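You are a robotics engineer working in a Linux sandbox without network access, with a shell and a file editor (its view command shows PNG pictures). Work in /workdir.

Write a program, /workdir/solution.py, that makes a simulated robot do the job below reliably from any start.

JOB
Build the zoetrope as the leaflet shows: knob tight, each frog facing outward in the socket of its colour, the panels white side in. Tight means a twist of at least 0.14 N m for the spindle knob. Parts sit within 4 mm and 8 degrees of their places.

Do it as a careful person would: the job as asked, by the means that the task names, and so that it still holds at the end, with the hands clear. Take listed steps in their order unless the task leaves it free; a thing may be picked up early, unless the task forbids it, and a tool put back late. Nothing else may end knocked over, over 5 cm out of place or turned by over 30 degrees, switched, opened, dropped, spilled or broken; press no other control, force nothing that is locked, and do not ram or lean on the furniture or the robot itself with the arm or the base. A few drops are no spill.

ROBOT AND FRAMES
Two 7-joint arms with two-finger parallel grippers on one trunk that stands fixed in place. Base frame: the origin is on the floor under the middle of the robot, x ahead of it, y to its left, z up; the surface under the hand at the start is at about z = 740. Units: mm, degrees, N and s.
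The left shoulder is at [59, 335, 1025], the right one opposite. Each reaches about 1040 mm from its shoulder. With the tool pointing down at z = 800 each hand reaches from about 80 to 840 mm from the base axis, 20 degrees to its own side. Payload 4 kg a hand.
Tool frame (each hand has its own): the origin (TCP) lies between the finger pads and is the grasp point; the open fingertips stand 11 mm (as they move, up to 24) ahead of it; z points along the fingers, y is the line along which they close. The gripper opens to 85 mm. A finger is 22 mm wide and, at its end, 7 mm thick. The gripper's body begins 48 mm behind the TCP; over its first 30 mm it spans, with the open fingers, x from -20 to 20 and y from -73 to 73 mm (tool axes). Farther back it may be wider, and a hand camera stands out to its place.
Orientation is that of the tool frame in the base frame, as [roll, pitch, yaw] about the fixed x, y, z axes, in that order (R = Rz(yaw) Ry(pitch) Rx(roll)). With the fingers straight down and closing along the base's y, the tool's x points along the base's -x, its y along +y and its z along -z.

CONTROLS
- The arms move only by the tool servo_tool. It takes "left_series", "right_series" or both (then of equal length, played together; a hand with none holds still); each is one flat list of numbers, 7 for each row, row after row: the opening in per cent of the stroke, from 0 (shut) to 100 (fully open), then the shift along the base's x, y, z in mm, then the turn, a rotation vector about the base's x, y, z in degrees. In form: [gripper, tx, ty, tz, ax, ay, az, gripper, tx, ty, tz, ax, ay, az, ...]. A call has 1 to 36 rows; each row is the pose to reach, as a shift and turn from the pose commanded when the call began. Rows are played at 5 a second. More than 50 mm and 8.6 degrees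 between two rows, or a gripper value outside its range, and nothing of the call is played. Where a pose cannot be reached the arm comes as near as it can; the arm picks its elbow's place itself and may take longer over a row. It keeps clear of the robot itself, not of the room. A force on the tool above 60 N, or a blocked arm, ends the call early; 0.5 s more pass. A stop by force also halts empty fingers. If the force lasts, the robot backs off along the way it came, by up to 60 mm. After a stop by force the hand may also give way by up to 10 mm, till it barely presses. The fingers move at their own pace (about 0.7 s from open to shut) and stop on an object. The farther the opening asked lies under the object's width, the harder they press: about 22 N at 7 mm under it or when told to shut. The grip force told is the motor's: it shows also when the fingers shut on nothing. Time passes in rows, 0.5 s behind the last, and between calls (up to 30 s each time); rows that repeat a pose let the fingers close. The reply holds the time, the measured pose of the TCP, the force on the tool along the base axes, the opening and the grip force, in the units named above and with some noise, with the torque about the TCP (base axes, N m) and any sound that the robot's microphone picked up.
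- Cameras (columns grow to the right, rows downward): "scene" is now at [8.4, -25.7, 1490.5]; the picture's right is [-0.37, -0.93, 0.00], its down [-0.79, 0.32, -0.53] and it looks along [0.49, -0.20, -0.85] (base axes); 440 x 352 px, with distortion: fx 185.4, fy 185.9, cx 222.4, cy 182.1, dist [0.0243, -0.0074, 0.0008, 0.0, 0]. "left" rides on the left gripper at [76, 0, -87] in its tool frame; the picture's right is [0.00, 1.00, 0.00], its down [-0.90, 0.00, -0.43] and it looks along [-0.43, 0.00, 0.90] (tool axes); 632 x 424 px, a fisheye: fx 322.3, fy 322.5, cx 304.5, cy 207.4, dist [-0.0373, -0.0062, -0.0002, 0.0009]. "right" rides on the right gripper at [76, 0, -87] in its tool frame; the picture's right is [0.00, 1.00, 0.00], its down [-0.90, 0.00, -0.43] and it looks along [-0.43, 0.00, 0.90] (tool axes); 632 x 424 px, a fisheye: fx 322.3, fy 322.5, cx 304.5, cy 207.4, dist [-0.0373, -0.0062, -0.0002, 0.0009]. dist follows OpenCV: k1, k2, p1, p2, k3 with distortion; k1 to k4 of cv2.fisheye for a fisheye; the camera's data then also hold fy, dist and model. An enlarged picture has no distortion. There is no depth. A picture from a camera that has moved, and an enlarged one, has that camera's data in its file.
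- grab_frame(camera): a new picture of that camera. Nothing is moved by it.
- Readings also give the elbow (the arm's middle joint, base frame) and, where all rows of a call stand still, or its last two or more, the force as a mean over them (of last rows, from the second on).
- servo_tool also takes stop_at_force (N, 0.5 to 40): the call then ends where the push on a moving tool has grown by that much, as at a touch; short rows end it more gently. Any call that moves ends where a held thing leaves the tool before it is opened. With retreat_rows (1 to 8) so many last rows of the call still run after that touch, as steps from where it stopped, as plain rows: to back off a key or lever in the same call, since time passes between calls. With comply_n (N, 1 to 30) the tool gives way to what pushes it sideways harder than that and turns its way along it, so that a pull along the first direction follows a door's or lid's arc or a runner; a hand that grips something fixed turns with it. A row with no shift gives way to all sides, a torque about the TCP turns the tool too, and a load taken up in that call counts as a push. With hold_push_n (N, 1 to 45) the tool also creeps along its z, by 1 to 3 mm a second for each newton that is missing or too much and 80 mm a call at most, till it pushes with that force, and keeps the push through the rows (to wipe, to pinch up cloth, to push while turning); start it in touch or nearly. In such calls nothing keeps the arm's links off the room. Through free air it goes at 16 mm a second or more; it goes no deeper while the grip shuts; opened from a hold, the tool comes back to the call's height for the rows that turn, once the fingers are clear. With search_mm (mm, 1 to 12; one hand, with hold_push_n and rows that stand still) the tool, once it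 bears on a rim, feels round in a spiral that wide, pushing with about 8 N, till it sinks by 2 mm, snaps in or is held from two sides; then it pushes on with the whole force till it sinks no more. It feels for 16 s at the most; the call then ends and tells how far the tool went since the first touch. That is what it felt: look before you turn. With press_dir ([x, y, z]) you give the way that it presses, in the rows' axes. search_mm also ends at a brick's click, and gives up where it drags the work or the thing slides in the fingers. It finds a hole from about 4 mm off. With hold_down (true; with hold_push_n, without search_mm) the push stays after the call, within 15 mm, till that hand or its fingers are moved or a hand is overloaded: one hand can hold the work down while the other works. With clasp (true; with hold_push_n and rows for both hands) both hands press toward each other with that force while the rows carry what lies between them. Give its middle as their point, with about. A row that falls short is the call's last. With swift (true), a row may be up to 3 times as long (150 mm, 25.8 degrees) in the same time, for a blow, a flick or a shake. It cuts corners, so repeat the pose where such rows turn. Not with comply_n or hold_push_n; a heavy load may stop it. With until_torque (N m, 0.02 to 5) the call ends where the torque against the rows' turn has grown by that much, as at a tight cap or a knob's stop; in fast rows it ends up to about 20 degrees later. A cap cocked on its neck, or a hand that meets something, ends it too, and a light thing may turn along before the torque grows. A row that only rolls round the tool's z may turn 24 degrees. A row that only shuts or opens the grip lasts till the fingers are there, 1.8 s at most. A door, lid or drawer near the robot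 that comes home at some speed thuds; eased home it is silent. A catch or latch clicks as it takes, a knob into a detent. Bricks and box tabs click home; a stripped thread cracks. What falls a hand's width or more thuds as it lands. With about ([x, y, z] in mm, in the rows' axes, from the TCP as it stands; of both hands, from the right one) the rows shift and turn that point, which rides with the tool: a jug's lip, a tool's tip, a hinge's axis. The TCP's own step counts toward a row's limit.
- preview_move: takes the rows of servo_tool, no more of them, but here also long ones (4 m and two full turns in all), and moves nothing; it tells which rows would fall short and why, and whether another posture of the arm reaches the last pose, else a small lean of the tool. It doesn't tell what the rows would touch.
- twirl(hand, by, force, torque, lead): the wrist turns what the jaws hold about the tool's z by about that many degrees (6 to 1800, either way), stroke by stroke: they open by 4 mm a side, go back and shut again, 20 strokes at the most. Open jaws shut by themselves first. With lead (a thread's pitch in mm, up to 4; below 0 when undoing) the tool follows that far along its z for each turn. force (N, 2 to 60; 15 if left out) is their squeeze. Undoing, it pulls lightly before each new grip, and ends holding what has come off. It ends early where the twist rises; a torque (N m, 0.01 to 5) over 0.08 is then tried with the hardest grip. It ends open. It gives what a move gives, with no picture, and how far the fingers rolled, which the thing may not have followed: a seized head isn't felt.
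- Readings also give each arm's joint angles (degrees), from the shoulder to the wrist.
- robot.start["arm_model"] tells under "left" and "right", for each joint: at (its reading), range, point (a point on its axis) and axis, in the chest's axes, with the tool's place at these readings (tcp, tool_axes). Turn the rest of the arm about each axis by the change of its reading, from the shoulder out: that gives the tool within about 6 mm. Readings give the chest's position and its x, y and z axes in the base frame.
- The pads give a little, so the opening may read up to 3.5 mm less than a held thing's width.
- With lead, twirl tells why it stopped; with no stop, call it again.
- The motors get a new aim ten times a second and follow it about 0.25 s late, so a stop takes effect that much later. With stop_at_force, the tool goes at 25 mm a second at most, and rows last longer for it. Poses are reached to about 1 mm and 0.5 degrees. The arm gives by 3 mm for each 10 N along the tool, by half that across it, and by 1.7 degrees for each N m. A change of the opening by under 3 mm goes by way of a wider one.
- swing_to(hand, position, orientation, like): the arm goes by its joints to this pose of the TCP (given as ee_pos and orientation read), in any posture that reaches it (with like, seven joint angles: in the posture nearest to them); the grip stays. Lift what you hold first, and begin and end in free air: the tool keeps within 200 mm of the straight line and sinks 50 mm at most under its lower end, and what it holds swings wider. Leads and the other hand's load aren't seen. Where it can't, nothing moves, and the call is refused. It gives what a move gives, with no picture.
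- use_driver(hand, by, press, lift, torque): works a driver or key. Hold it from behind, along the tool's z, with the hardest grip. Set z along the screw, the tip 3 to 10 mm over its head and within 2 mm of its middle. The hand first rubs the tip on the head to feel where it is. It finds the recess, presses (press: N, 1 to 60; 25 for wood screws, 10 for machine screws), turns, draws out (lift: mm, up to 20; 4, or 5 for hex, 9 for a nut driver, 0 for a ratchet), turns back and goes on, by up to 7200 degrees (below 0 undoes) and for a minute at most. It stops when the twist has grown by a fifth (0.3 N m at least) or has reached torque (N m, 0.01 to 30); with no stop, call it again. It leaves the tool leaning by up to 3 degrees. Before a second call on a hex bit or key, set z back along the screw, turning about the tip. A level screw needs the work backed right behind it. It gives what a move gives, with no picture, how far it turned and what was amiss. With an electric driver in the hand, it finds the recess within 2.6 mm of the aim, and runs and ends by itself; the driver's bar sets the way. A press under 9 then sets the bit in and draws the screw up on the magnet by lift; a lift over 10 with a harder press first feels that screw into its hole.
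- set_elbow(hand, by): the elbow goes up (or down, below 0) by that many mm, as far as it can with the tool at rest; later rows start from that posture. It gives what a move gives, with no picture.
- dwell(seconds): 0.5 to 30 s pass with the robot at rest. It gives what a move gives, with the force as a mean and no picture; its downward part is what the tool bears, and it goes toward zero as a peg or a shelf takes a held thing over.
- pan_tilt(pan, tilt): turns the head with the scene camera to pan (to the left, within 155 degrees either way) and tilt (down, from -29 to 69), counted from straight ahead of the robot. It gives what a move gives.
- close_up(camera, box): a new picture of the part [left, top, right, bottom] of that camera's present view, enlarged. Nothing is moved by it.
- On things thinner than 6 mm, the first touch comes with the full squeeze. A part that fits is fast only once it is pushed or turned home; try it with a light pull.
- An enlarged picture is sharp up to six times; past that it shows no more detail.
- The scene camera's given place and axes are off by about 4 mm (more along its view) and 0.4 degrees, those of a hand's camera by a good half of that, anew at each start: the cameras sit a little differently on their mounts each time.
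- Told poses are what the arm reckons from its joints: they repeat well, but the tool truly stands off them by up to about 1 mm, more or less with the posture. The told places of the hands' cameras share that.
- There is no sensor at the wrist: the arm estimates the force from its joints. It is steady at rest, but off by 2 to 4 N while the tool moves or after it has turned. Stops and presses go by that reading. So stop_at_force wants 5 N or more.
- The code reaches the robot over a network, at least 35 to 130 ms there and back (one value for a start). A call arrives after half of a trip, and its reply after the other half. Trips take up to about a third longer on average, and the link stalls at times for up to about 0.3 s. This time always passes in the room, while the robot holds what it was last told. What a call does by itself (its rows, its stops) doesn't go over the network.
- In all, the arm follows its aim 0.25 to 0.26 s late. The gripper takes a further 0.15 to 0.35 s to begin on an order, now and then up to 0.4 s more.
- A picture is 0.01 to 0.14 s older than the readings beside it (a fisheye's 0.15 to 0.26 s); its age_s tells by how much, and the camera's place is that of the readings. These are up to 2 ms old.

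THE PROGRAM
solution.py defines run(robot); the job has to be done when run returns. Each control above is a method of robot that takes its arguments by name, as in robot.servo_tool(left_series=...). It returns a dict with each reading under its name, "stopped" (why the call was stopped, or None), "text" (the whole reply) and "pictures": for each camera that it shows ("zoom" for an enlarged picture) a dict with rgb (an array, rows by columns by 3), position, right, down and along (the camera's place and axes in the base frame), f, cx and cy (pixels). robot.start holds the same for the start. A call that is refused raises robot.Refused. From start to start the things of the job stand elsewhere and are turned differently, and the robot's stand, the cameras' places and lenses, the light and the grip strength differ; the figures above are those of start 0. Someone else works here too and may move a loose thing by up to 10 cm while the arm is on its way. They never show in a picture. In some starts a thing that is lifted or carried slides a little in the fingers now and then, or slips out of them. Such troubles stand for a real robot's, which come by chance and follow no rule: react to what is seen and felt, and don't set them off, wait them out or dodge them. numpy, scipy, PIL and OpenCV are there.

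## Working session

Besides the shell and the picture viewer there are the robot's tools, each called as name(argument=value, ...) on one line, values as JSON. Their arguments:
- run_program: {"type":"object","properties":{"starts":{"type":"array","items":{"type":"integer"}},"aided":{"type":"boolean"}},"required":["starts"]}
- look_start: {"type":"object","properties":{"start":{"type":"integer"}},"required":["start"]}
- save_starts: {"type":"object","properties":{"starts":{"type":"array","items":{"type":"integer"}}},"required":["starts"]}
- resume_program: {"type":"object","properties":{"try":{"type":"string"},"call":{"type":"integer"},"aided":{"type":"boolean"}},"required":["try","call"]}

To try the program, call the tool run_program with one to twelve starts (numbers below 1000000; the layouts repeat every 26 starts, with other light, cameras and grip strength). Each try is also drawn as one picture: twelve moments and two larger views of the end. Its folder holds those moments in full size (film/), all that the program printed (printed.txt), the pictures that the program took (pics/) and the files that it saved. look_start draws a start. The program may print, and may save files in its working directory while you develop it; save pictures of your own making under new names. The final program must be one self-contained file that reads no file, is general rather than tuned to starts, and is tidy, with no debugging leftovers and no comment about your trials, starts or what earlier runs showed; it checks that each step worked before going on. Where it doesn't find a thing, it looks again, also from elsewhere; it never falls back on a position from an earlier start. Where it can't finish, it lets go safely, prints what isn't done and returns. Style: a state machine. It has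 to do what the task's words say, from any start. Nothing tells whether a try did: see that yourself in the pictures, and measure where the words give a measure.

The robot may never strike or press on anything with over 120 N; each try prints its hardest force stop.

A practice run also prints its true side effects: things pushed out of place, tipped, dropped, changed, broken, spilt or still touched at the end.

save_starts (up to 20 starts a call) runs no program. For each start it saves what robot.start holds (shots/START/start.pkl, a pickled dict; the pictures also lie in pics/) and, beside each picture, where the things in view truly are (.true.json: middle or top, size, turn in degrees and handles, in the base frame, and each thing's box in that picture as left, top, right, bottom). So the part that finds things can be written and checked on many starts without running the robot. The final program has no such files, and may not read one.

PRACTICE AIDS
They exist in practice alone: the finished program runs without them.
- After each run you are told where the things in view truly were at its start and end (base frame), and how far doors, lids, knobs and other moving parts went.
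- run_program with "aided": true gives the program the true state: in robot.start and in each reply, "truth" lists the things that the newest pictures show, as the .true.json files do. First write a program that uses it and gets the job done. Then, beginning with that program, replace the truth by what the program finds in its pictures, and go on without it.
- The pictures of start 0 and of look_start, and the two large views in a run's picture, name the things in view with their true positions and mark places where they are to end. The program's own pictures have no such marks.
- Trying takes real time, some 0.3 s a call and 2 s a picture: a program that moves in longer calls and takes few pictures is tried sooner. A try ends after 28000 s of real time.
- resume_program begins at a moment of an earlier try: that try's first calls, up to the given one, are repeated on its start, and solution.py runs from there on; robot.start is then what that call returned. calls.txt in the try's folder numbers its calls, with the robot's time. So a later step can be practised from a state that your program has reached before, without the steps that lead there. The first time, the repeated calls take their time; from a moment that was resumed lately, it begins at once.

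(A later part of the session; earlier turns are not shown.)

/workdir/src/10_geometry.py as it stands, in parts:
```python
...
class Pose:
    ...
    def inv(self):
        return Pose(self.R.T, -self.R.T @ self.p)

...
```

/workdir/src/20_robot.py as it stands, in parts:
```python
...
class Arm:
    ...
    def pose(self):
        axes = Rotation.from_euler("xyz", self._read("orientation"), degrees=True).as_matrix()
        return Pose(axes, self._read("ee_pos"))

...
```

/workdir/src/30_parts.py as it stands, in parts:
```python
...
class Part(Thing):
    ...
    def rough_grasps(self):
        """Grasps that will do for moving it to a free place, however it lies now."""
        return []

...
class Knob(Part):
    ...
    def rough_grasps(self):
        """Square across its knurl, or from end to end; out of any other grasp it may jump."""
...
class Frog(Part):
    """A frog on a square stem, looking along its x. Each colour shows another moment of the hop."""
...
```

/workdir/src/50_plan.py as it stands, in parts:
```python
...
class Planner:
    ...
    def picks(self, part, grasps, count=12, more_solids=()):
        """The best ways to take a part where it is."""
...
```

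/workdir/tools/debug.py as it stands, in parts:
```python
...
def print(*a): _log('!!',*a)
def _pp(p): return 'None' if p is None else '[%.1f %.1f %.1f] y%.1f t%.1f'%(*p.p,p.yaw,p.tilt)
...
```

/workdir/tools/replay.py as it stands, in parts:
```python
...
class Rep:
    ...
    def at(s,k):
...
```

```bash
cd /workdir; sed -n 1548,1900p runs/029_start130/trace.txt | grep "^==\|^!!" | cut -c1-120 | head -44; cd tools; cat > /tmp/e.py <<'E'
from replay import *; import lib; from lib import _pp,_U; lib._log=lambda *a:None
R=Rep(29,135);b,s=R.at(28);sc=b.scene;k=sc.knob;print(s,_pp(k.pose),sc.platter.pose.inv()(k.place),sc.platter.pose.R.T@k.pose.R[:,2])
for p in b.planner.picks(k,Frog.rough_grasps(k))[:4]: print('%.1f'%p.cost,_pp(k.pose@p.grasp.tool),p.grasp[1:],p.grasp.tool.R[:,1])
R=Rep(29,134);b,s=R.at(143);sc=b.scene;k=b.part;print(s,_pp(k.pose),sc.platter.pose.inv()(k.place),sc.platter.pose.inv()(k.pose.p))
E
PYTHONPATH=$PYTHONPATH:. python3 /tmp/e.py
```

```text
!! test drop panel 6 [481.4 -235.8 978.3] y-45.2 t169.0
!! carry: dropped
== 236 RECOVER panel 6 right t2086.3 w3269 [561.4 160.4 751.1] y-0.0 t0.3 m0.92 
== 237 SEARCH panel 6 right t2088.1 w3270 None m0.00 
== 238 CHOOSE panel 6 right t2328.3 w3697 [474.3 -221.6 769.5] y-0.5 t14.5 m0.64 
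== 239 LOCATE panel 6 right t2328.3 w3697 [474.3 -221.6 769.5] y-0.5 t14.5 m0.64 
!! locate: the panel 6 is not where it was
== 240 RECOVER panel 6 right t2346.6 w3732 [460.3 -200.2 778.9] y5.5 t15.3 m0.31 
== 241 CHOOSE panel 6 right t2360.0 w3739 [460.3 -200.2 778.9] y5.5 t15.3 m0.31 
== 242 LOCATE panel 6 right t2360.0 w3739 [460.3 -200.2 778.9] y5.5 t15.3 m0.31 
!! locate: the panel 6 is not where it was
== 243 RECOVER panel 6 right t2363.0 w3758 None m0.13 
== 244 SEARCH panel 6 right t2374.8 w3766 None m0.13 
== 245 CHOOSE panel 6 right t2627.8 w4181 [406.2 -391.9 908.2] y90.0 t171.1 m0.48 
== 246 INSPECT  right t2627.8 w4181  
== 247 CHOOSE  right t2642.9 w4210  
== 248 LOCATE blue frog right t2642.9 w4210 [491.3 -196.8 778.4] y59.2 t0.0 m0.98 
!! locate: the blue frog is not where it was
== 249 RECOVER blue frog right t2663.2 w4231 None m0.31 
== 250 SEARCH blue frog right t2672.2 w4236 None m0.31 
== 251 CHOOSE blue frog right t2713.8 w4282 [496.4 -196.0 778.5] y55.8 t0.0 m0.76 
== 252 LOCATE blue frog right t2713.8 w4284 [496.4 -196.0 778.5] y55.8 t0.0 m0.76 
== 253 PLAN blue frog right t2719.7 w4296 [496.7 -195.8 778.4] y56.8 t0.0 m0.80 
== 254 PICK blue frog right t2719.7 w4296 [496.7 -195.8 778.4] y56.8 t0.0 m0.80 c7.6 st5 spin0.0
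!! pick: the right arm fell short by 4 mm and 1 degrees
== 255 RECOVER blue frog right t2729.9 w4304 [496.7 -195.8 778.4] y56.8 t0.0 m0.80 
== 256 CHOOSE blue frog right t2732.9 w4307 [496.7 -195.8 778.4] y56.8 t0.0 m0.80 
== 257 LOCATE teal frog right t2732.9 w4307 [527.5 -240.8 778.5] y10.8 t0.0 m0.88 
== 258 PLAN teal frog right t2736.2 w4318 [527.1 -240.1 778.6] y11.0 t0.0 m0.87 
== 259 PICK teal frog right t2736.2 w4319 [527.1 -240.1 778.6] y11.0 t0.0 m0.87 c7.5 st4 spin0.0
== 260 CARRY teal frog right t2756.9 w4339 [526.8 -239.8 778.7] y11.1 t0.1 m0.87 
== 261 INSERT teal frog right t2765.8 w4356 [522.0 -236.7 803.8] y14.8 t0.5 m0.87 c0.0 st4 spin0.0
== 262 RELEASE teal frog right t2807.3 w4431 [521.5 -237.9 784.3] y14.4 t0.5 m0.87 
== 263 CHOOSE teal frog right t2811.2 w4441 [521.4 -236.5 778.7] y14.7 t0.0 m0.87 
== 264 LOCATE blue frog right t2811.2 w4441 [496.7 -195.8 778.4] y56.8 t0.0 m0.80 
!! locate: the blue frog is not where it was
== 265 RECOVER blue frog right t2815.8 w4455 [496.8 -194.3 778.8] y56.0 t0.0 m0.62 
== 266 CHOOSE blue frog right t2825.0 w4461 [496.8 -194.3 778.8] y56.0 t0.0 m0.62 
== 267 LOCATE blue frog right t2825.0 w4461 [496.8 -194.3 778.8] y56.0 t0.0 m0.62 
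State.PLAN [479.7 -153.7 789.9] y145.1 t82.5 [-84.7  40.3  20.4] [-0.3  0.9  0.1]
22.0 [488.8 -152.4 812.9] y90.0 t150.0 (39, 27, np.float64(13.175244962899491), 10, 0.0) [-0.8 -0.1  0.6]
22.0 [488.8 -152.4 812.9] y-90.0 t150.0 (39, 27, np.float64(13.175244962899491), 10, 0.0) [ 0.8  0.1 -0.6]
22.3 [490.4 -145.2 815.6] y15.0 t168.0 (39, 27, np.float64(15.0340057044423), 10, 0.0) [-0.7 -0.1 -0.7]
23.1 [494.1 -141.0 816.7] y90.0 t160.9 (39, 27, np.float64(17.333965534653338), 10, 0.0) [-0.8 -0.3  0.5]
State.PLAN [556.4 -94.1 796.8] y14.3 t95.2 [-31.8 -13.5  19.3] [-14.  -67.6  24.5]
```

```bash
cd /workdir; ls; ls src tools backup; cat tools/final.sh tools/exp.sh tools/ed.py; wc -l src/*
```

```text
__pycache__
backup
pics
runs
shots
solution.py
src
start0
tools
backup:
src_016
src_019
src_020
src_021
src_023
src_024
src_025
src_025b
src_026
src_027
src_029

src:
00_head.py
10_geometry.py
15_colour.py
20_robot.py
30_parts.py
40_vision.py
45_scene.py
50_plan.py
60_machine.py

tools:
base.py
c1.py
c2.py
c3.py
cal8.pkl
cal8f.pkl
collect.py
debug.py
drop.py
ed.py
exp.sh
f1.py
final.sh
fit1.py
fit2.py
fit3.py
fit4.py
fit5.py
fit6.py
fit7.py
g1.py
g2.py
h1.py
h2.py
h3.py
h4.py
h5.py
h6.py
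h7.py
k1.py
k2.py
k3.py
k4.py
k5.py
k6.py
k7.py
k8.py
k9.py
kin.py
lastloc.py
lib.py
mont.py
moves.py
one.py
p1.py
p10.py
p11.py
p12.py
p2.py
p3.py
p4.py
p5.py
p6.py
p7.py
p8.py
p9.py
pics.py
replay.py
rerun.py
res.sh
s1.py
s2.py
s3.py
sb.sh
shw.py
sim.py
slides.py
st.sh
t1.py
t2.py
tq.sh
tr.sh
truth.py
v1.py
w1.py
w2.py
w3.py
w4.py
w5.py
x.py
#!/bin/bash
cd /workdir; python3 - <<'P'
import glob
open('solution.py','w').write('\n\n\n'.join(open(f).read().strip('\n') for f in sorted(glob.glob('src/*.py')))+'\n')
P
python3 -m py_compile solution.py; wc -l solution.py
#!/bin/bash
# builds solution.py from src + tracing + the experiment on stdin
cd /workdir; (for f in src/*.py; do cat $f; echo; echo; done; cat tools/debug.py; cat) > solution.py; python3 -m py_compile solution.py
import sys
def sub(f,a,b):
    p='/workdir/src/'+f if not f.startswith('/') else f
    import glob
    p=glob.glob(p+'*')[0]
    s=open(p).read()
    if s.count(a)!=1: print('!! count',s.count(a),f,a[:70]);return
    open(p,'w').write(s.replace(a,b))
def between(f,a,b,new):
    import glob
    p=glob.glob('/workdir/src/'+f+'*')[0];s=open(p).read()
    assert s.count(a)==1,(s.count(a),a)
    i=s.index(a);j=s.index(b,i+1) if b else len(s)
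    open(p,'w').write(s[:i]+new+s[j:])
    18 src/00_head.py
   469 src/10_geometry.py
    67 src/15_colour.py
   245 src/20_robot.py
   391 src/30_parts.py
   432 src/40_vision.py
   277 src/45_scene.py
   330 src/50_plan.py
   615 src/60_machine.py
  2844 total
```

```bash
cd /workdir; cat src/60_machine*
```

```text
# --------------------------------------------------------------------------
# The state machine
# --------------------------------------------------------------------------

TIGHT = 0.14        # N m that the knob must take.
PATIENCE = 12       # Setbacks after which a part is given up.
SLACK = 4.0         # A part that bears on something within so much of its seat's bottom is taken to be in.
MISREADINGS = (ValueError, IndexError, ArithmeticError, cv2.error)


class State(Enum):
    PREPARE = auto()
    SURVEY = auto()
    CHOOSE = auto()
    SEARCH = auto()
    LOCATE = auto()
    PLAN = auto()
    SPIN = auto()
    DRAG = auto()
    PICK = auto()
    SET_ASIDE = auto()
    OFFER = auto()
    TAKE_OVER = auto()
    CARRY = auto()
    INSERT = auto()
    TIGHTEN = auto()
    RELEASE = auto()
    INSPECT = auto()
    RECOVER = auto()
    FINISH = auto()
    DONE = auto()


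LOOKING = {State.PREPARE, State.SURVEY, State.CHOOSE, State.SEARCH, State.LOCATE, State.PLAN, State.INSPECT}
AFTER_PICK = {Way.DIRECT: State.CARRY, Way.HANDED: State.OFFER, Way.ASIDE: State.SET_ASIDE}


class Builder:
    """Each state is the method of its name; it returns the next state, or raises a Setback."""

    def __init__(self, robot):
        self.rig, self.scene = Rig(robot), Scene()
        self.planner = Planner(self.rig, self.scene)
        self.arms = list(self.rig.arms.values())
        self.arm = self.rig.arms["right"]
        self.part = None            # The part that is worked on,
        self.aside = False          # whether it is only to be moved out of the way,
        self.plans = []             # the ways to do so, the chosen one first,
        self.held = None            # and its pose in the tool frame while self.arm holds it.
        self.surveyed = False
        self.inspected = True       # Nothing has been built in since the last inspection.
        self.shaken = False         # A mishap since then may have knocked something that is built in.
        self.setbacks = 0

    def run(self):
        state = State.PREPARE
        while state is not State.DONE:
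            state = self.step(state)
        missing = [part.name for part in self.scene.parts if not part.fitted]
        print(f"Not done: {', '.join(missing)}." if missing else "The zoetrope is built.")

    def step(self, state):
        try:
            return getattr(self, state.name.lower())()
        except (Setback, self.rig.robot.Refused) + MISREADINGS as trouble:
            print(f"{state.name.lower()}: {trouble}")
            self.shaken |= state not in LOOKING and self.scene.knob.fitted
            return {State.RECOVER: State.CHOOSE, State.FINISH: State.DONE}.get(state, State.RECOVER)

    # Moves and looks that several states share.

    def load(self, arm):
        """The part that an arm holds and its pose in the tool frame, if any."""
        return (self.part, self.held) if self.held and arm is self.arm else ()

    def go(self, arm, courses, again=True):
        """Takes an arm to the start of the first course of poses that it can follow; returns that course's number."""
        for number, course in enumerate(courses):
            rows = self.planner.route(arm, course[0], *self.load(arm))
            if rows and arm.can_follow(rows, course[1:]):
                arm.follow(rows)
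                return number
        if arm.parked or not courses or not again:
            raise NoWay(f"the {arm.side} arm finds no way")
        self.park(arm)
        return self.go(arm, courses, again=False)

    def park(self, arm):
        if not arm.parked:
            arm.follow(self.planner.route(arm, arm.park, *self.load(arm)) or arm.way_home())
        if arm.drift > 45:
            arm.swing(arm.park)

    def use(self, arm):
        """Makes room for an arm."""
        self.park(self.rig.other(arm))
        if arm.drift > 90:
            self.park(arm)

    def overview(self):
        """The table from the head camera, drawn as if seen from above at a pixel per mm."""
        for arm in self.arms:
            self.park(arm)
        tiles = [self.rig.head.zoom(block((x - 185, x + 185), (y - 185, y + 185), [TABLE]))
                 for x in (320, 680) for y in (-670, -320, 30, 380)]
        x, y, z = tiles[0].pose.p
        return redrawn(tiles, -EY, -UP, z - TABLE, (620 - y, 950 - x), (1470, 820))

    def look_twice(self, arm, thing, point, distance, radii, face=UP):
        """Two pictures of a point from a hand camera, showing so much around it."""
        self.use(arm)
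        pairs = self.planner.viewpoints(arm, thing, point, distance, face)
        second = pairs[self.go(arm, pairs)][1]
        views = [arm.camera.zoom(ball(point, radii[0]))]
        arm.move(second)
        return views + [arm.camera.zoom(ball(point, radii[1]))]

    def nearest_arm(self, point):
        return min(self.arms, key=lambda arm: abs(norm((point - arm.shoulder)[:2]) - 430) + 80 * arm.parked)

    def look_at_platter(self, arm):
        platter = self.scene.platter
        view = arm.camera.zoom(platter.pose(platter.clouds[0]))
        load = self.part.clouds if self.load(arm) else []
        self.scene.measure_platter([view], [(arm.pose @ self.held)(cloud) for cloud in load])

    def look_at_part(self, arm, expected, how):
        """Measures the part near an expected pose; tells whether it is there."""
        part = self.part
        view = arm.camera.zoom(ball(expected(part.middle), part.size + 8))
        axes = fingers_down(arm.pose.yaw) if arm.pose.tilt > STEEP else arm.pose.R
        pose, merit = self.scene.remeasure([view], part, expected, axes, how)
        part.pose = pose if merit > 0.75 * part.sure else expected
        return merit > 0.75 * part.sure

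    def look_at_load(self):
        """Measures how the part sits in the hand; tells whether it was made out."""
        arm, part = self.arm, self.part
        if not self.holding():
            raise Setback(f"the {part.name} is no longer in the hand")
        seen = self.look_at_part(arm, arm.pose @ self.held, BY_THE_HIPS if isinstance(part, Frog) else IN_HAND)
        self.held = arm.pose.inv() @ part.pose
        return seen

    def holding(self):
        return self.held is not None and self.arm.width > self.arm.opening + 1.5

    def take(self, arm, grasp, how):
        """From the standoff: looks at the part once more, closes in and grips. Returns its pose in the tool frame."""
        part, place = self.part, self.part.place
        if not self.look_at_part(arm, part.pose, how) or norm(part.place - place) > 6:
            raise Setback(f"the {part.name} is not where it was")
        tool = part.pose @ grasp.tool
        part.fumbles += (grasp,)
        arm.move(backed(tool, 0.7 * STANDOFF), 8)
        if arm.feel(backed(tool, 5), 8, 4.0):
            raise Setback(f"the fingers met something on the way to the {part.name}")
        if arm.feel(backed(tool, -grasp.probe), 8):
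            arm.move(backed(arm.pose, max(1.5, tip_ahead(grasp.width) - tip_ahead(grasp.opening) - 0.7)))
        arm.grip(max(0.0, grasp.width - grasp.leeway - 3.5))
        if abs(arm.width - grasp.width) > grasp.leeway:
            raise Setback(f"the fingers shut to {arm.width:.0f} mm, which is not the {part.name}")
        part.fumbles, off = (), arm.pose.inv() @ tool
        return Pose(turn(turn_vector(off.R) * EY), off.p * (1, 0, 1)) @ grasp.tool.inv()

    def let_go(self, arm, distance=STANDOFF):
        if arm.opening < arm.width - 1:
            arm.grip(arm.width + PLAY)
        arm.move(backed(arm.pose, distance), 10)

    def over_seat(self, height):
        """The tool pose that holds the part so high above the point where it enters its seat."""
        seat = self.planner.seat_for(self.arm, self.part, self.plans[0].station, self.held.inv())
        return seat.shifted(UP * (self.part.travel + height)) @ self.held.inv()

    # The states.

    def prepare(self):
        """Parks the arms, and corrects each hand camera by how it sees its own fingers."""
        for arm in self.arms:
            if arm.width < STROKE - 1:
                arm.grip(STROKE)
            fits = [mount_error(arm.camera.frame(), arm.pose, arm.width)]
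            if not arm.parked:
                arm.follow(arm.way_home())
            self.park(arm)
            fits.append(mount_error(arm.camera.frame(), arm.pose, arm.width))
            good = [np.r_[fit.pose.p, turn_vector(fit.pose.R)] for fit in fits if fit.merit > 0.8]
            if not good:
                arm.move(Pose(arm.pose.R, (420, 250 * arm.sign, 1090)))
                raise Setback(f"the {arm.side} camera does not show the fingers clearly")
            arm.camera.error = Pose().nudged(np.mean(good, 0))
            arm.camera.balance(arm.camera.frame(), arm.pose(pad_points(arm.width)))
        self.rig.call("pan_tilt", pan=-12, tilt=57)
        self.rig.head.frame()
        return State.SURVEY

    def survey(self):
        """Finds everything with the head camera, then measures the foot and the rack from close by."""
        scene, head = self.scene, self.rig.head
        front = head.zoom(ball((700, -130, 900), 370))
        scene.spot_fixture(front, scene.leaflet, (480, 900), (-450, 200), np.arange(-20, 21, 2.5))
        head.balance(front, scene.leaflet.pose(Leaflet.CLOUD), Leaflet.PAPER)
        top = self.overview()
        scene.spot_fixture(top, scene.foot, (230, 750), (-450, 200), [0])
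        scene.spot_fixture(top, scene.rack, (300, 700), (40, 480), np.arange(-10, 11, 2))
        scene.fill_rack()
        rough = scene.foot.pose
        self.measure_foot(self.rig.arms["right"])
        shift = (scene.foot.pose.p - rough.p) * (1, 1, 0)
        head.error = head.error.shifted(shift @ head.lens.told.R)
        for seen in (top, scene.leaflet, scene.rack):
            seen.pose = seen.pose.shifted(shift)
        scene.platter.pose, _ = scene.spot(top, scene.platter)
        if not scene.platter.pose:
            raise Setback("the platter was not found")
        scene.spot_board(top)
        scene.refresh(top)
        views = self.look_twice(self.rig.arms["left"], scene.rack, scene.rack.pose((30, 0, 110)), 230, (190, 190))
        scene.rack.pose, _ = fit_pose(views, scene.rack.edges, scene.rack.pose, (8, 5, 3, 1.5), LEVEL)
        scene.fill_rack()
        for view in views:
            scene.refresh(view)
        self.surveyed = True
        return State.CHOOSE

    def measure_foot(self, arm):
        """Measures the foot from close by; returns a view of all that the platter will cover."""
        foot = self.scene.foot
        views = self.look_twice(arm, foot, foot.pose(UP * Foot.COLLAR), 250, (175, 100))
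        x, y, _ = foot.pose.p
        rough, _ = find_fixture(views[0], foot, (x - 120, x + 120), (y - 120, y + 120), [0])
        pose, merit = fit_pose(views, foot.edges, rough, (3, 1.5, 0.8), (0, 0, 0.3, 30, 30, 30))
        if merit < 0.35:
            raise Setback("the foot was not found")
        foot.pose = pose
        return views[0]

    def choose(self):
        """Picks the next part, in the leaflet's order."""
        scene, planner = self.scene, self.planner
        if not self.surveyed or self.setbacks > 8 * PATIENCE:
            return State.PREPARE if self.setbacks < 3 else State.FINISH
        if self.held:
            return State.RECOVER
        waiting = []
        for stage in scene.stages:
            waiting = [part for part in stage if not part.fitted and part.setbacks < PATIENCE]
            if waiting or (len(stage) == 1 and not stage[0].fitted):
                break
        self.part = None
        uncovered = all(part.pose and not scene.near_platter(part) for part in waiting)
        if (self.shaken and uncovered) or (not self.inspected and waiting in ([], scene.panels)):
            return State.INSPECT
        if not waiting:
            return State.FINISH
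        blocking = self.blocking()
        self.aside, waiting = bool(blocking), blocking or waiting
        seen = [part for part in waiting if part.pose]
        if not seen:
            self.part = waiting[0]
            return State.SEARCH
        best = {part: (planner.plans(part, self.aside) or [Plan(90, self.nearest_arm(part.place), None)])[0]
                for part in seen}
        self.part = min(seen, key=lambda part: self.turn_of(part, best[part]))
        self.arm = best[self.part].arm
        return State.LOCATE

    def blocking(self):
        return [part for part in self.planner.blocking() if part.setbacks < PATIENCE]

    def turn_of(self, part, plan):
        """Sorts parts: first those that may be in the way, then those that are low, easy and far from the edge."""
        urgency = 150 * self.scene.near_platter(part) + 100 * bool(part.falls) * (part.setbacks < PATIENCE / 2)
        rank = plan.cost + part.middle[2] + 15 * (part.setbacks // 3) - urgency
        return round(rank / 2), -self.scene.from_edge(part.place)

    def search(self):
        """Looks for a lost part with the head camera, then with the hands: where it fell, and all over the table."""
        scene, part = self.scene, self.part
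        top = self.overview()
        scene.refresh(top, part)
        fit = scene.spot(top, part)
        bearing = 137 * part.setbacks
        likely = itertools.product([*part.falls[-1:], scene.foot.pose.p], (UP, level(bearing), level(bearing + 90)))
        all_over = itertools.product(scene.rack.pose(block((-60, 160), (-230, -20, -600), [0])), [UP])
        for (x, y, _), face in itertools.chain(likely, all_over):
            point = np.array([x, y, TABLE + 80]) + 30 * level(bearing)
            if fit.merit < 0.7:
                with contextlib.suppress(Setback):
                    views = self.look_twice(self.nearest_arm(point), None, point, 230, (180, 180), face)
                    fits = [scene.stray_panel(views, part)] if isinstance(part, Panel) else []
                    fit = best_fit([fit] + fits + [scene.spot(view, part) for view in views])
        if fit.merit < part.sure / 3:
            part.setbacks += 2
            raise Setback(f"the {part.name} is nowhere to be seen")
        part.pose, part.merit = fit
        return State.CHOOSE

    def locate(self):
        """Measures the part from two sides with the hand that is to take it; it may turn out to be home."""
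        scene, part = self.scene, self.part
        if part is scene.platter and not self.aside:
            scene.refresh(self.measure_foot(self.arm))
            if self.blocking():
                return State.CHOOSE
        views = self.look_twice(self.arm, part, part.place, 200 + part.size / 2, (part.size / 2 + 115, part.size + 15))
        scene.refresh(views[0], part)
        place, near_platter = part.place, scene.near_platter(part)
        if near_platter:
            self.look_at_platter(self.arm)
        fit = scene.measure(views, part)
        if near_platter and part is not scene.knob:
            nearest = min(scene.stations(part), key=lambda station: norm(scene.seat(part, station).p - place))
< truncated lines 315-319 >
... best_fit([scene.weighed(part, fit), scene.spot(views[0], part)])
            part.pose = pose if part.merit > part.sure / 2 else None
            raise Setback(f"the {part.name} is not where it was")
        (part.pose, part.merit), part.misses = fit, ()
        if part is scene.platter and scene.is_home(part, None):
            part.fitted = True
            return State.CHOOSE
        return State.PLAN

    def plan(self):
        """Decides how to take the part."""
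        self.plans = self.planner.plans(self.part, self.aside)
        if not self.plans:
            self.part.barred = ()
            if isinstance(self.part, Panel):
                return State.DRAG
            raise Setback(f"there is no way to take the {self.part.name}")
        return State.SPIN if self.plans[0].spin else State.PICK

    def spin(self):
        """Turns the platter by its hub, so that the seat comes into reach."""
        platter, angle = self.scene.platter, self.plans[0].spin
        free = [self.rig.other(self.arm)] if self.held else [self.arm, self.rig.other(self.arm)]
        arm = next((arm for arm in free if self.planner.hub_turns(arm, angle)), free[0])
        tools, half = self.planner.hub_turns(arm, angle), Pose(turn(-UP * angle / 2))
        self.use(arm)
        arm.opening = Platter.HUB_GRASP.opening
        tool = tools[self.go(arm, [[backed(tool, 80), tool, tool @ half, tool @ half @ half] for tool in tools])]
        on_hub = platter.pose.inv() @ tool
        self.look_at_platter(arm)
        tool = platter.pose @ on_hub
        arm.move(backed(tool, 60), 10)
        if arm.feel(tool, 8, 4.0):
            raise Setback("the fingers met something on the way to the hub")
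        arm.grip(Platter.HUB_GRASP.width - 4)
        arm.follow(arm.leg(tool, tool @ half) + arm.leg(tool @ half, tool @ half @ half))
        self.let_go(arm, 80)
        self.scene.place_platter(platter.pose @ Pose(turn(UP * angle)))
        self.look_at_platter(arm)
        self.part.setbacks += 0.5
        return State.CARRY if self.held else State.PLAN

    def drag(self):
        """Draws a panel that lies where the fingers have no room into the open, with the fingertips on its face."""
        part = self.part
        touch, goal = next(self.planner.drags(part), (None, None))
        if not touch:
            raise Setback(f"there is no way to take the {part.name}")
        self.arm = arm = touch.arm
        tool = part.pose @ touch.grasp.tool
        self.use(arm)
        self.go(arm, [[backed(tool, STANDOFF), tool, goal @ touch.grasp.tool]])
        arm.grip(touch.grasp.opening)
        if arm.feel(backed(tool, 8), 8, 4.0) or not arm.feel(backed(tool, -10), 6, 1.0):
            raise Setback(f"the fingers did not come to rest on the {part.name}")
        arm.play(arm.leg(arm.pose, goal @ part.pose.inv() @ arm.pose, 6)[:36], hold_push_n=8)
        part.pose = goal
        part.setbacks += 1
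        self.let_go(arm)
        return State.CHOOSE

    def pick(self):
        """Takes the part from where it stands or lies."""
        part, plans = self.part, [plan for plan in self.plans if not plan.spin]
        self.arm = arm = plans[0].arm
        own = one_per_grasp([plan for plan in plans if plan.arm is arm], 8)
        self.use(arm)
        tools = [part.pose @ plan.grasp.tool for plan in own]
        try:
            self.plans = [own[self.go(arm, [[backed(tool, STANDOFF), tool] for tool in tools])]]
        except NoWay:
            part.barred += (arm,)
            return State.PLAN
        arm.grip(self.plans[0].grasp.opening)
        self.held, part.barred = self.take(arm, self.plans[0].grasp, AT_REST), ()
        if part is self.scene.knob and self.scene.platter.fitted and self.scene.on_spindle(part):
            return State.TIGHTEN
        if arm.feel(arm.pose.shifted(UP * 20), 20, 4.0):
            self.held = None if self.holding() else self.held
            raise Setback(f"the {part.name} does not come free")
        return AFTER_PICK[self.plans[0].way]

    def set_aside(self):
        """Puts the part down where it is not in the way and can be taken anew."""
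        arm, part = self.arm, self.part
        self.use(arm)
        part.pose = arm.pose @ self.held
        spots = self.planner.free_spots(arm, part, self.held)
        tools = [spot @ self.held.inv() for spot in spots]
        spot = spots[self.go(arm, [[tool.shifted(UP * 40), tool] for tool in tools])]
        if spot.tilt < 10:
            self.look_at_load()
        tool = spot @ self.held.inv()
        arm.move(tool.shifted(UP * 30), 8)
        arm.feel(tool.shifted(-UP * 6), 6, 1.5)
        part.pose, self.held = arm.pose @ self.held, None
        part.setbacks += 0.5
        arm.grip(arm.width + PLAY * (2 if isinstance(part, Frog) else 1))
        self.let_go(arm)
        return State.CHOOSE

    def offer(self):
        """Holds the part out to the other hand, which looks how it is held."""
        giver, part = self.arm, self.part
        taker = self.rig.other(giver)
        self.use(giver)
        meetings = self.planner.meetings(giver, part, self.held)
        _, grasp = meetings[self.go(giver, [[pose @ self.held.inv()] for pose, _ in meetings])]
        part.pose = giver.pose @ self.held
        taker.opening, views = grasp.opening, []
        for lookout in lookouts(part, part.pose @ grasp.tool):
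            if not self.holding():
                raise Setback(f"the {part.name} is no longer in the hand")
            self.go(taker, [[lookout]])
            views.append(taker.camera.zoom(ball(part.place, part.size + 15)))
        expected, (pose, merit) = part.pose, self.scene.measure_offered(views, part, giver.pose)
        if merit > 0.75 * part.sure:
            part.pose, self.held = pose, giver.pose.inv() @ pose
        if merit < 0.75 * part.sure or isinstance(part, Panel) and (merit < 0.55 or band_contrast(views, pose) < 1.4):
            raise Setback(f"the {part.name} was not made out in the hand")
        if any(np.less(grasp.tool.gap(self.held.inv()), (8, 12)).all() for grasp in part.grasps()):
            self.plans = [self.plans[0]._replace(way=Way.DIRECT)]
            return State.CARRY
        if angle_between(expected.R[:, 2], pose.R[:, 2]) > 45:
            part.setbacks += 0.5
            return State.OFFER if part.setbacks < PATIENCE else State.SET_ASIDE
        return State.TAKE_OVER

    def take_over(self):
        """The other hand takes the part that is held out to it."""
        giver, part = self.arm, self.part
        taker = self.rig.other(giver)
        options = [(plan, part.pose @ plan.grasp.tool) for plan in self.planner.takeovers(giver, part, self.held)]
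        options = [(plan, tool) for plan, tool in options
                   if taker.room(tool) > 0 and angle_between(tool.R[:, 2], taker.pose.R[:, 2]) < 70]
        plan, _ = options[self.go(taker, [[backed(tool, STANDOFF), tool] for _, tool in options])]
        taker.grip(plan.grasp.opening)
        self.held = self.take(taker, plan.grasp, MEASURED)
        self.arm, self.plans = taker, [plan]
        self.let_go(giver, 2 * STANDOFF)
        return AFTER_PICK[plan.way]

    def carry(self):
        """Brings the part over its seat, and measures both on the way down."""
        arm, part, scene = self.arm, self.part, self.scene
        self.use(arm)
        if part is scene.platter:
            view = self.rig.head.zoom(ball(scene.foot.pose.p, 220))
            if scene.foot_has_moved(view):
                raise Setback("the foot is not where it was")
            scene.refresh(view)
            if any(other is not part for other in self.blocking()):
                raise Setback("the platter's place is not clear")
        picks = [Plan(0, arm, self.plans[0].grasp._replace(tool=self.held.inv()))]
        plans = self.planner.ways_in(part, picks, 2.0)
        if not plans:
            raise Setback(f"the {arm.side} arm cannot bring the {part.name} to its seat")
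        self.plans = plans
        if plans[0].spin:
            return State.SPIN
        seat = scene.seat(part, plans[0].station)
        beside = part.sidestep * seat.R[:, 0]
        above = self.over_seat(CRUISE - seat.p[2] - part.travel).shifted(beside)
        try:
            self.go(arm, [[above, self.over_seat(-part.travel)]])
        except NoWay:
            self.plans = self.planner.after_spin(part, picks, -0.5) or plans
            if not self.plans[0].spin:
                raise
            return State.SPIN
        for height in (14, 6):
            if scene.platter.fitted:
                self.look_at_platter(arm)
            self.look_at_load()
            if part is scene.knob and self.held.tilt < 174:
                return State.SET_ASIDE
            arm.move(self.over_seat(height).shifted(beside * (height > 10)), 10)
        return State.INSERT

    def insert(self):
        """Lowers the part into its seat. If it catches, it is lifted and tried a little to each side."""
        arm, part = self.arm, self.part
        shift, slack = np.zeros(3), SLACK + part.travel * (part is self.scene.knob)
        for bearing in (0, 180, 90, 270, 0):
            height = self.lower(shift, slack)
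            if height < slack:
                return State.TIGHTEN if part is self.scene.knob else State.RELEASE
            arm.feel(arm.pose.shifted(UP * max(3.0, part.travel + 5 - height)), 20)
            shift, slack = level(arm.pose.yaw + bearing) * (1.0 if height < part.travel - 1 else 2.4), slack + 0.6
        raise Setback(f"the {part.name} ended {height:.0f} mm above its seat")

    def lower(self, shift, slack):
        """Lowers the part, in short steps at first, until it bears on something; returns its height over its seat."""
        arm, part = self.arm, self.part
        seat, bottom = self.scene.seat(part, self.plans[0].station), self.over_seat(-part.travel - 13).shifted(shift)
        for height in (3.5, 1.0):
            arm.feel(self.over_seat(height).shifted(shift), 7)
        heights = [np.inf]
        while len(heights) < 2 or slack < heights[-1] < heights[-2] - 1:
            if not arm.feel(bottom, 7, max(1.0, part.travel / 25)):
                raise Setback(f"the {part.name} found nothing to bear on")
            heights.append((arm.pose @ self.held).p[2] - seat.p[2])
        if heights[-1] > slack or isinstance(part, Frog):
            if not self.look_at_load():
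                raise Setback(f"the {part.name} has turned in the fingers")
        part.pose = arm.pose @ self.held
        return part.pose.p[2] - seat.p[2]

    def tighten(self):
        """Screws the knob down until it stops, and measures the twist that it takes."""
        arm, knob = self.arm, self.part
        self.held = None
        for count in range(8):
            reply = self.rig.call("twirl", hand=arm.side, by=720, lead=Knob.LEAD, torque=1.4 * TIGHT)
            arm.opening, seat = arm.width, self.scene.seat(knob, None)
            if arm.width < Knob.TWIST_GRASP.width + 3:
                arm.grip(Knob.TWIST_GRASP.opening)
            arm.move(Pose(fingers_down(arm.pose.yaw), seat(Knob.TWIST_GRASP.tool.p)))
            rest = knob.pose.p[2] - seat.p[2] - Knob.LEAD * reply["fingers rolled"] / 360
            if not self.look_at_part(arm, seat.shifted(UP * max(0.0, rest)), SEATED):
                raise Setback("the knob is no longer on the spindle")
            if (reply["stopped"] or count > 2) and self.scene.is_home(knob, None) and self.twist(arm) > 1.2 * TIGHT:
                return State.RELEASE
        raise Setback("the knob does not get tight")

    def twist(self, arm):
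        """Turns the knob against its stop with the hardest grip; returns the highest torque that it took."""
        opening, loaded = arm.opening, []
        idle = arm.steady_torque(6)
        arm.grip(0)
        while len(loaded) < 16 and max(loaded, default=idle) - idle < 2 * TIGHT:
            arm.play([arm.pose @ Pose(turn(UP * 3.0))] * 2)
            loaded.append(arm.steady_torque(2))
        arm.grip(opening)
        return max(loaded) - (idle + arm.steady_torque(6)) / 2

    def release(self):
        """Lets go, draws back and looks whether the part stayed home."""
        arm, part, scene = self.arm, self.part, self.scene
        self.held, self.inspected = None, False
        self.let_go(arm, STANDOFF + 30 * (part is scene.platter))
        if isinstance(part, Panel):
            with contextlib.suppress(Setback):
                arm.move(arm.pose.shifted(50 * part.pose.R[:, 0]), 15)
        if part is not scene.platter:
            self.look_at_platter(arm)
        if not scene.check_seat([arm.camera.zoom(ball(part.place, part.size + 8))], part, self.plans[0].station):
            raise Setback(f"the {part.name} is not seen in its seat")
        scene.place_platter(Pose.upright(scene.platter.pose.p, scene.platter.pose.yaw))
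        return State.CHOOSE

    def inspect(self):
        """Looks over all that is built in; a part that is not seen in its seat gets a closer look."""
        scene, self.inspected, self.shaken = self.scene, True, False
        self.arm = self.nearest_arm(scene.platter.place)
        views = self.look_twice(self.arm, scene.platter, scene.platter.pose(UP * 70), 240, (125, 125))
        scene.measure_platter(views, [])
        for part in scene.frogs + scene.panels:
            if part.fitted and not scene.check_seat(views, part, part.station):
                part.setbacks += 1
        return State.CHOOSE

    def recover(self):
        """Gets the hands clear after a setback. A part that is still held is tried again, then put down."""
        arm, part = self.arm, self.part
        self.setbacks += 1
        if part:
            part.setbacks += 1
        if self.held and not self.holding():
            part.falls += (arm.pose.p,)
            part.pose, part.merit, self.held = None, 0.0, None
        for free in self.arms:
            if not free.parked and not self.load(free):
                self.let_go(free, STANDOFF * (free.pose.p[2] < CRUISE + 180))
        if not self.held:
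            return State.SEARCH if part and not part.pose and part.setbacks < PATIENCE / 2 else State.CHOOSE
        if part.setbacks > PATIENCE + 2:
            return State.FINISH
        arm.move(raised(arm.pose, laden(arm.width, part, self.held), CRUISE), 10)
        if part is self.scene.platter or part.setbacks >= PATIENCE or int(part.setbacks) % 4 == 3:
            return State.SET_ASIDE
        return AFTER_PICK[self.plans[0].way]

    def finish(self):
        """Lowers and lets go of whatever is still held, and takes both hands away."""
        if self.holding():
            while not self.arm.feel(self.arm.pose.shifted(-UP * 60), 7, 4.0) and self.arm.pose.p[2] > TABLE + 30:
                pass
            self.held = None
            self.let_go(self.arm)
        for arm in self.arms:
            self.park(arm)
        return State.DONE


def run(robot):
    Builder(robot).run()
```

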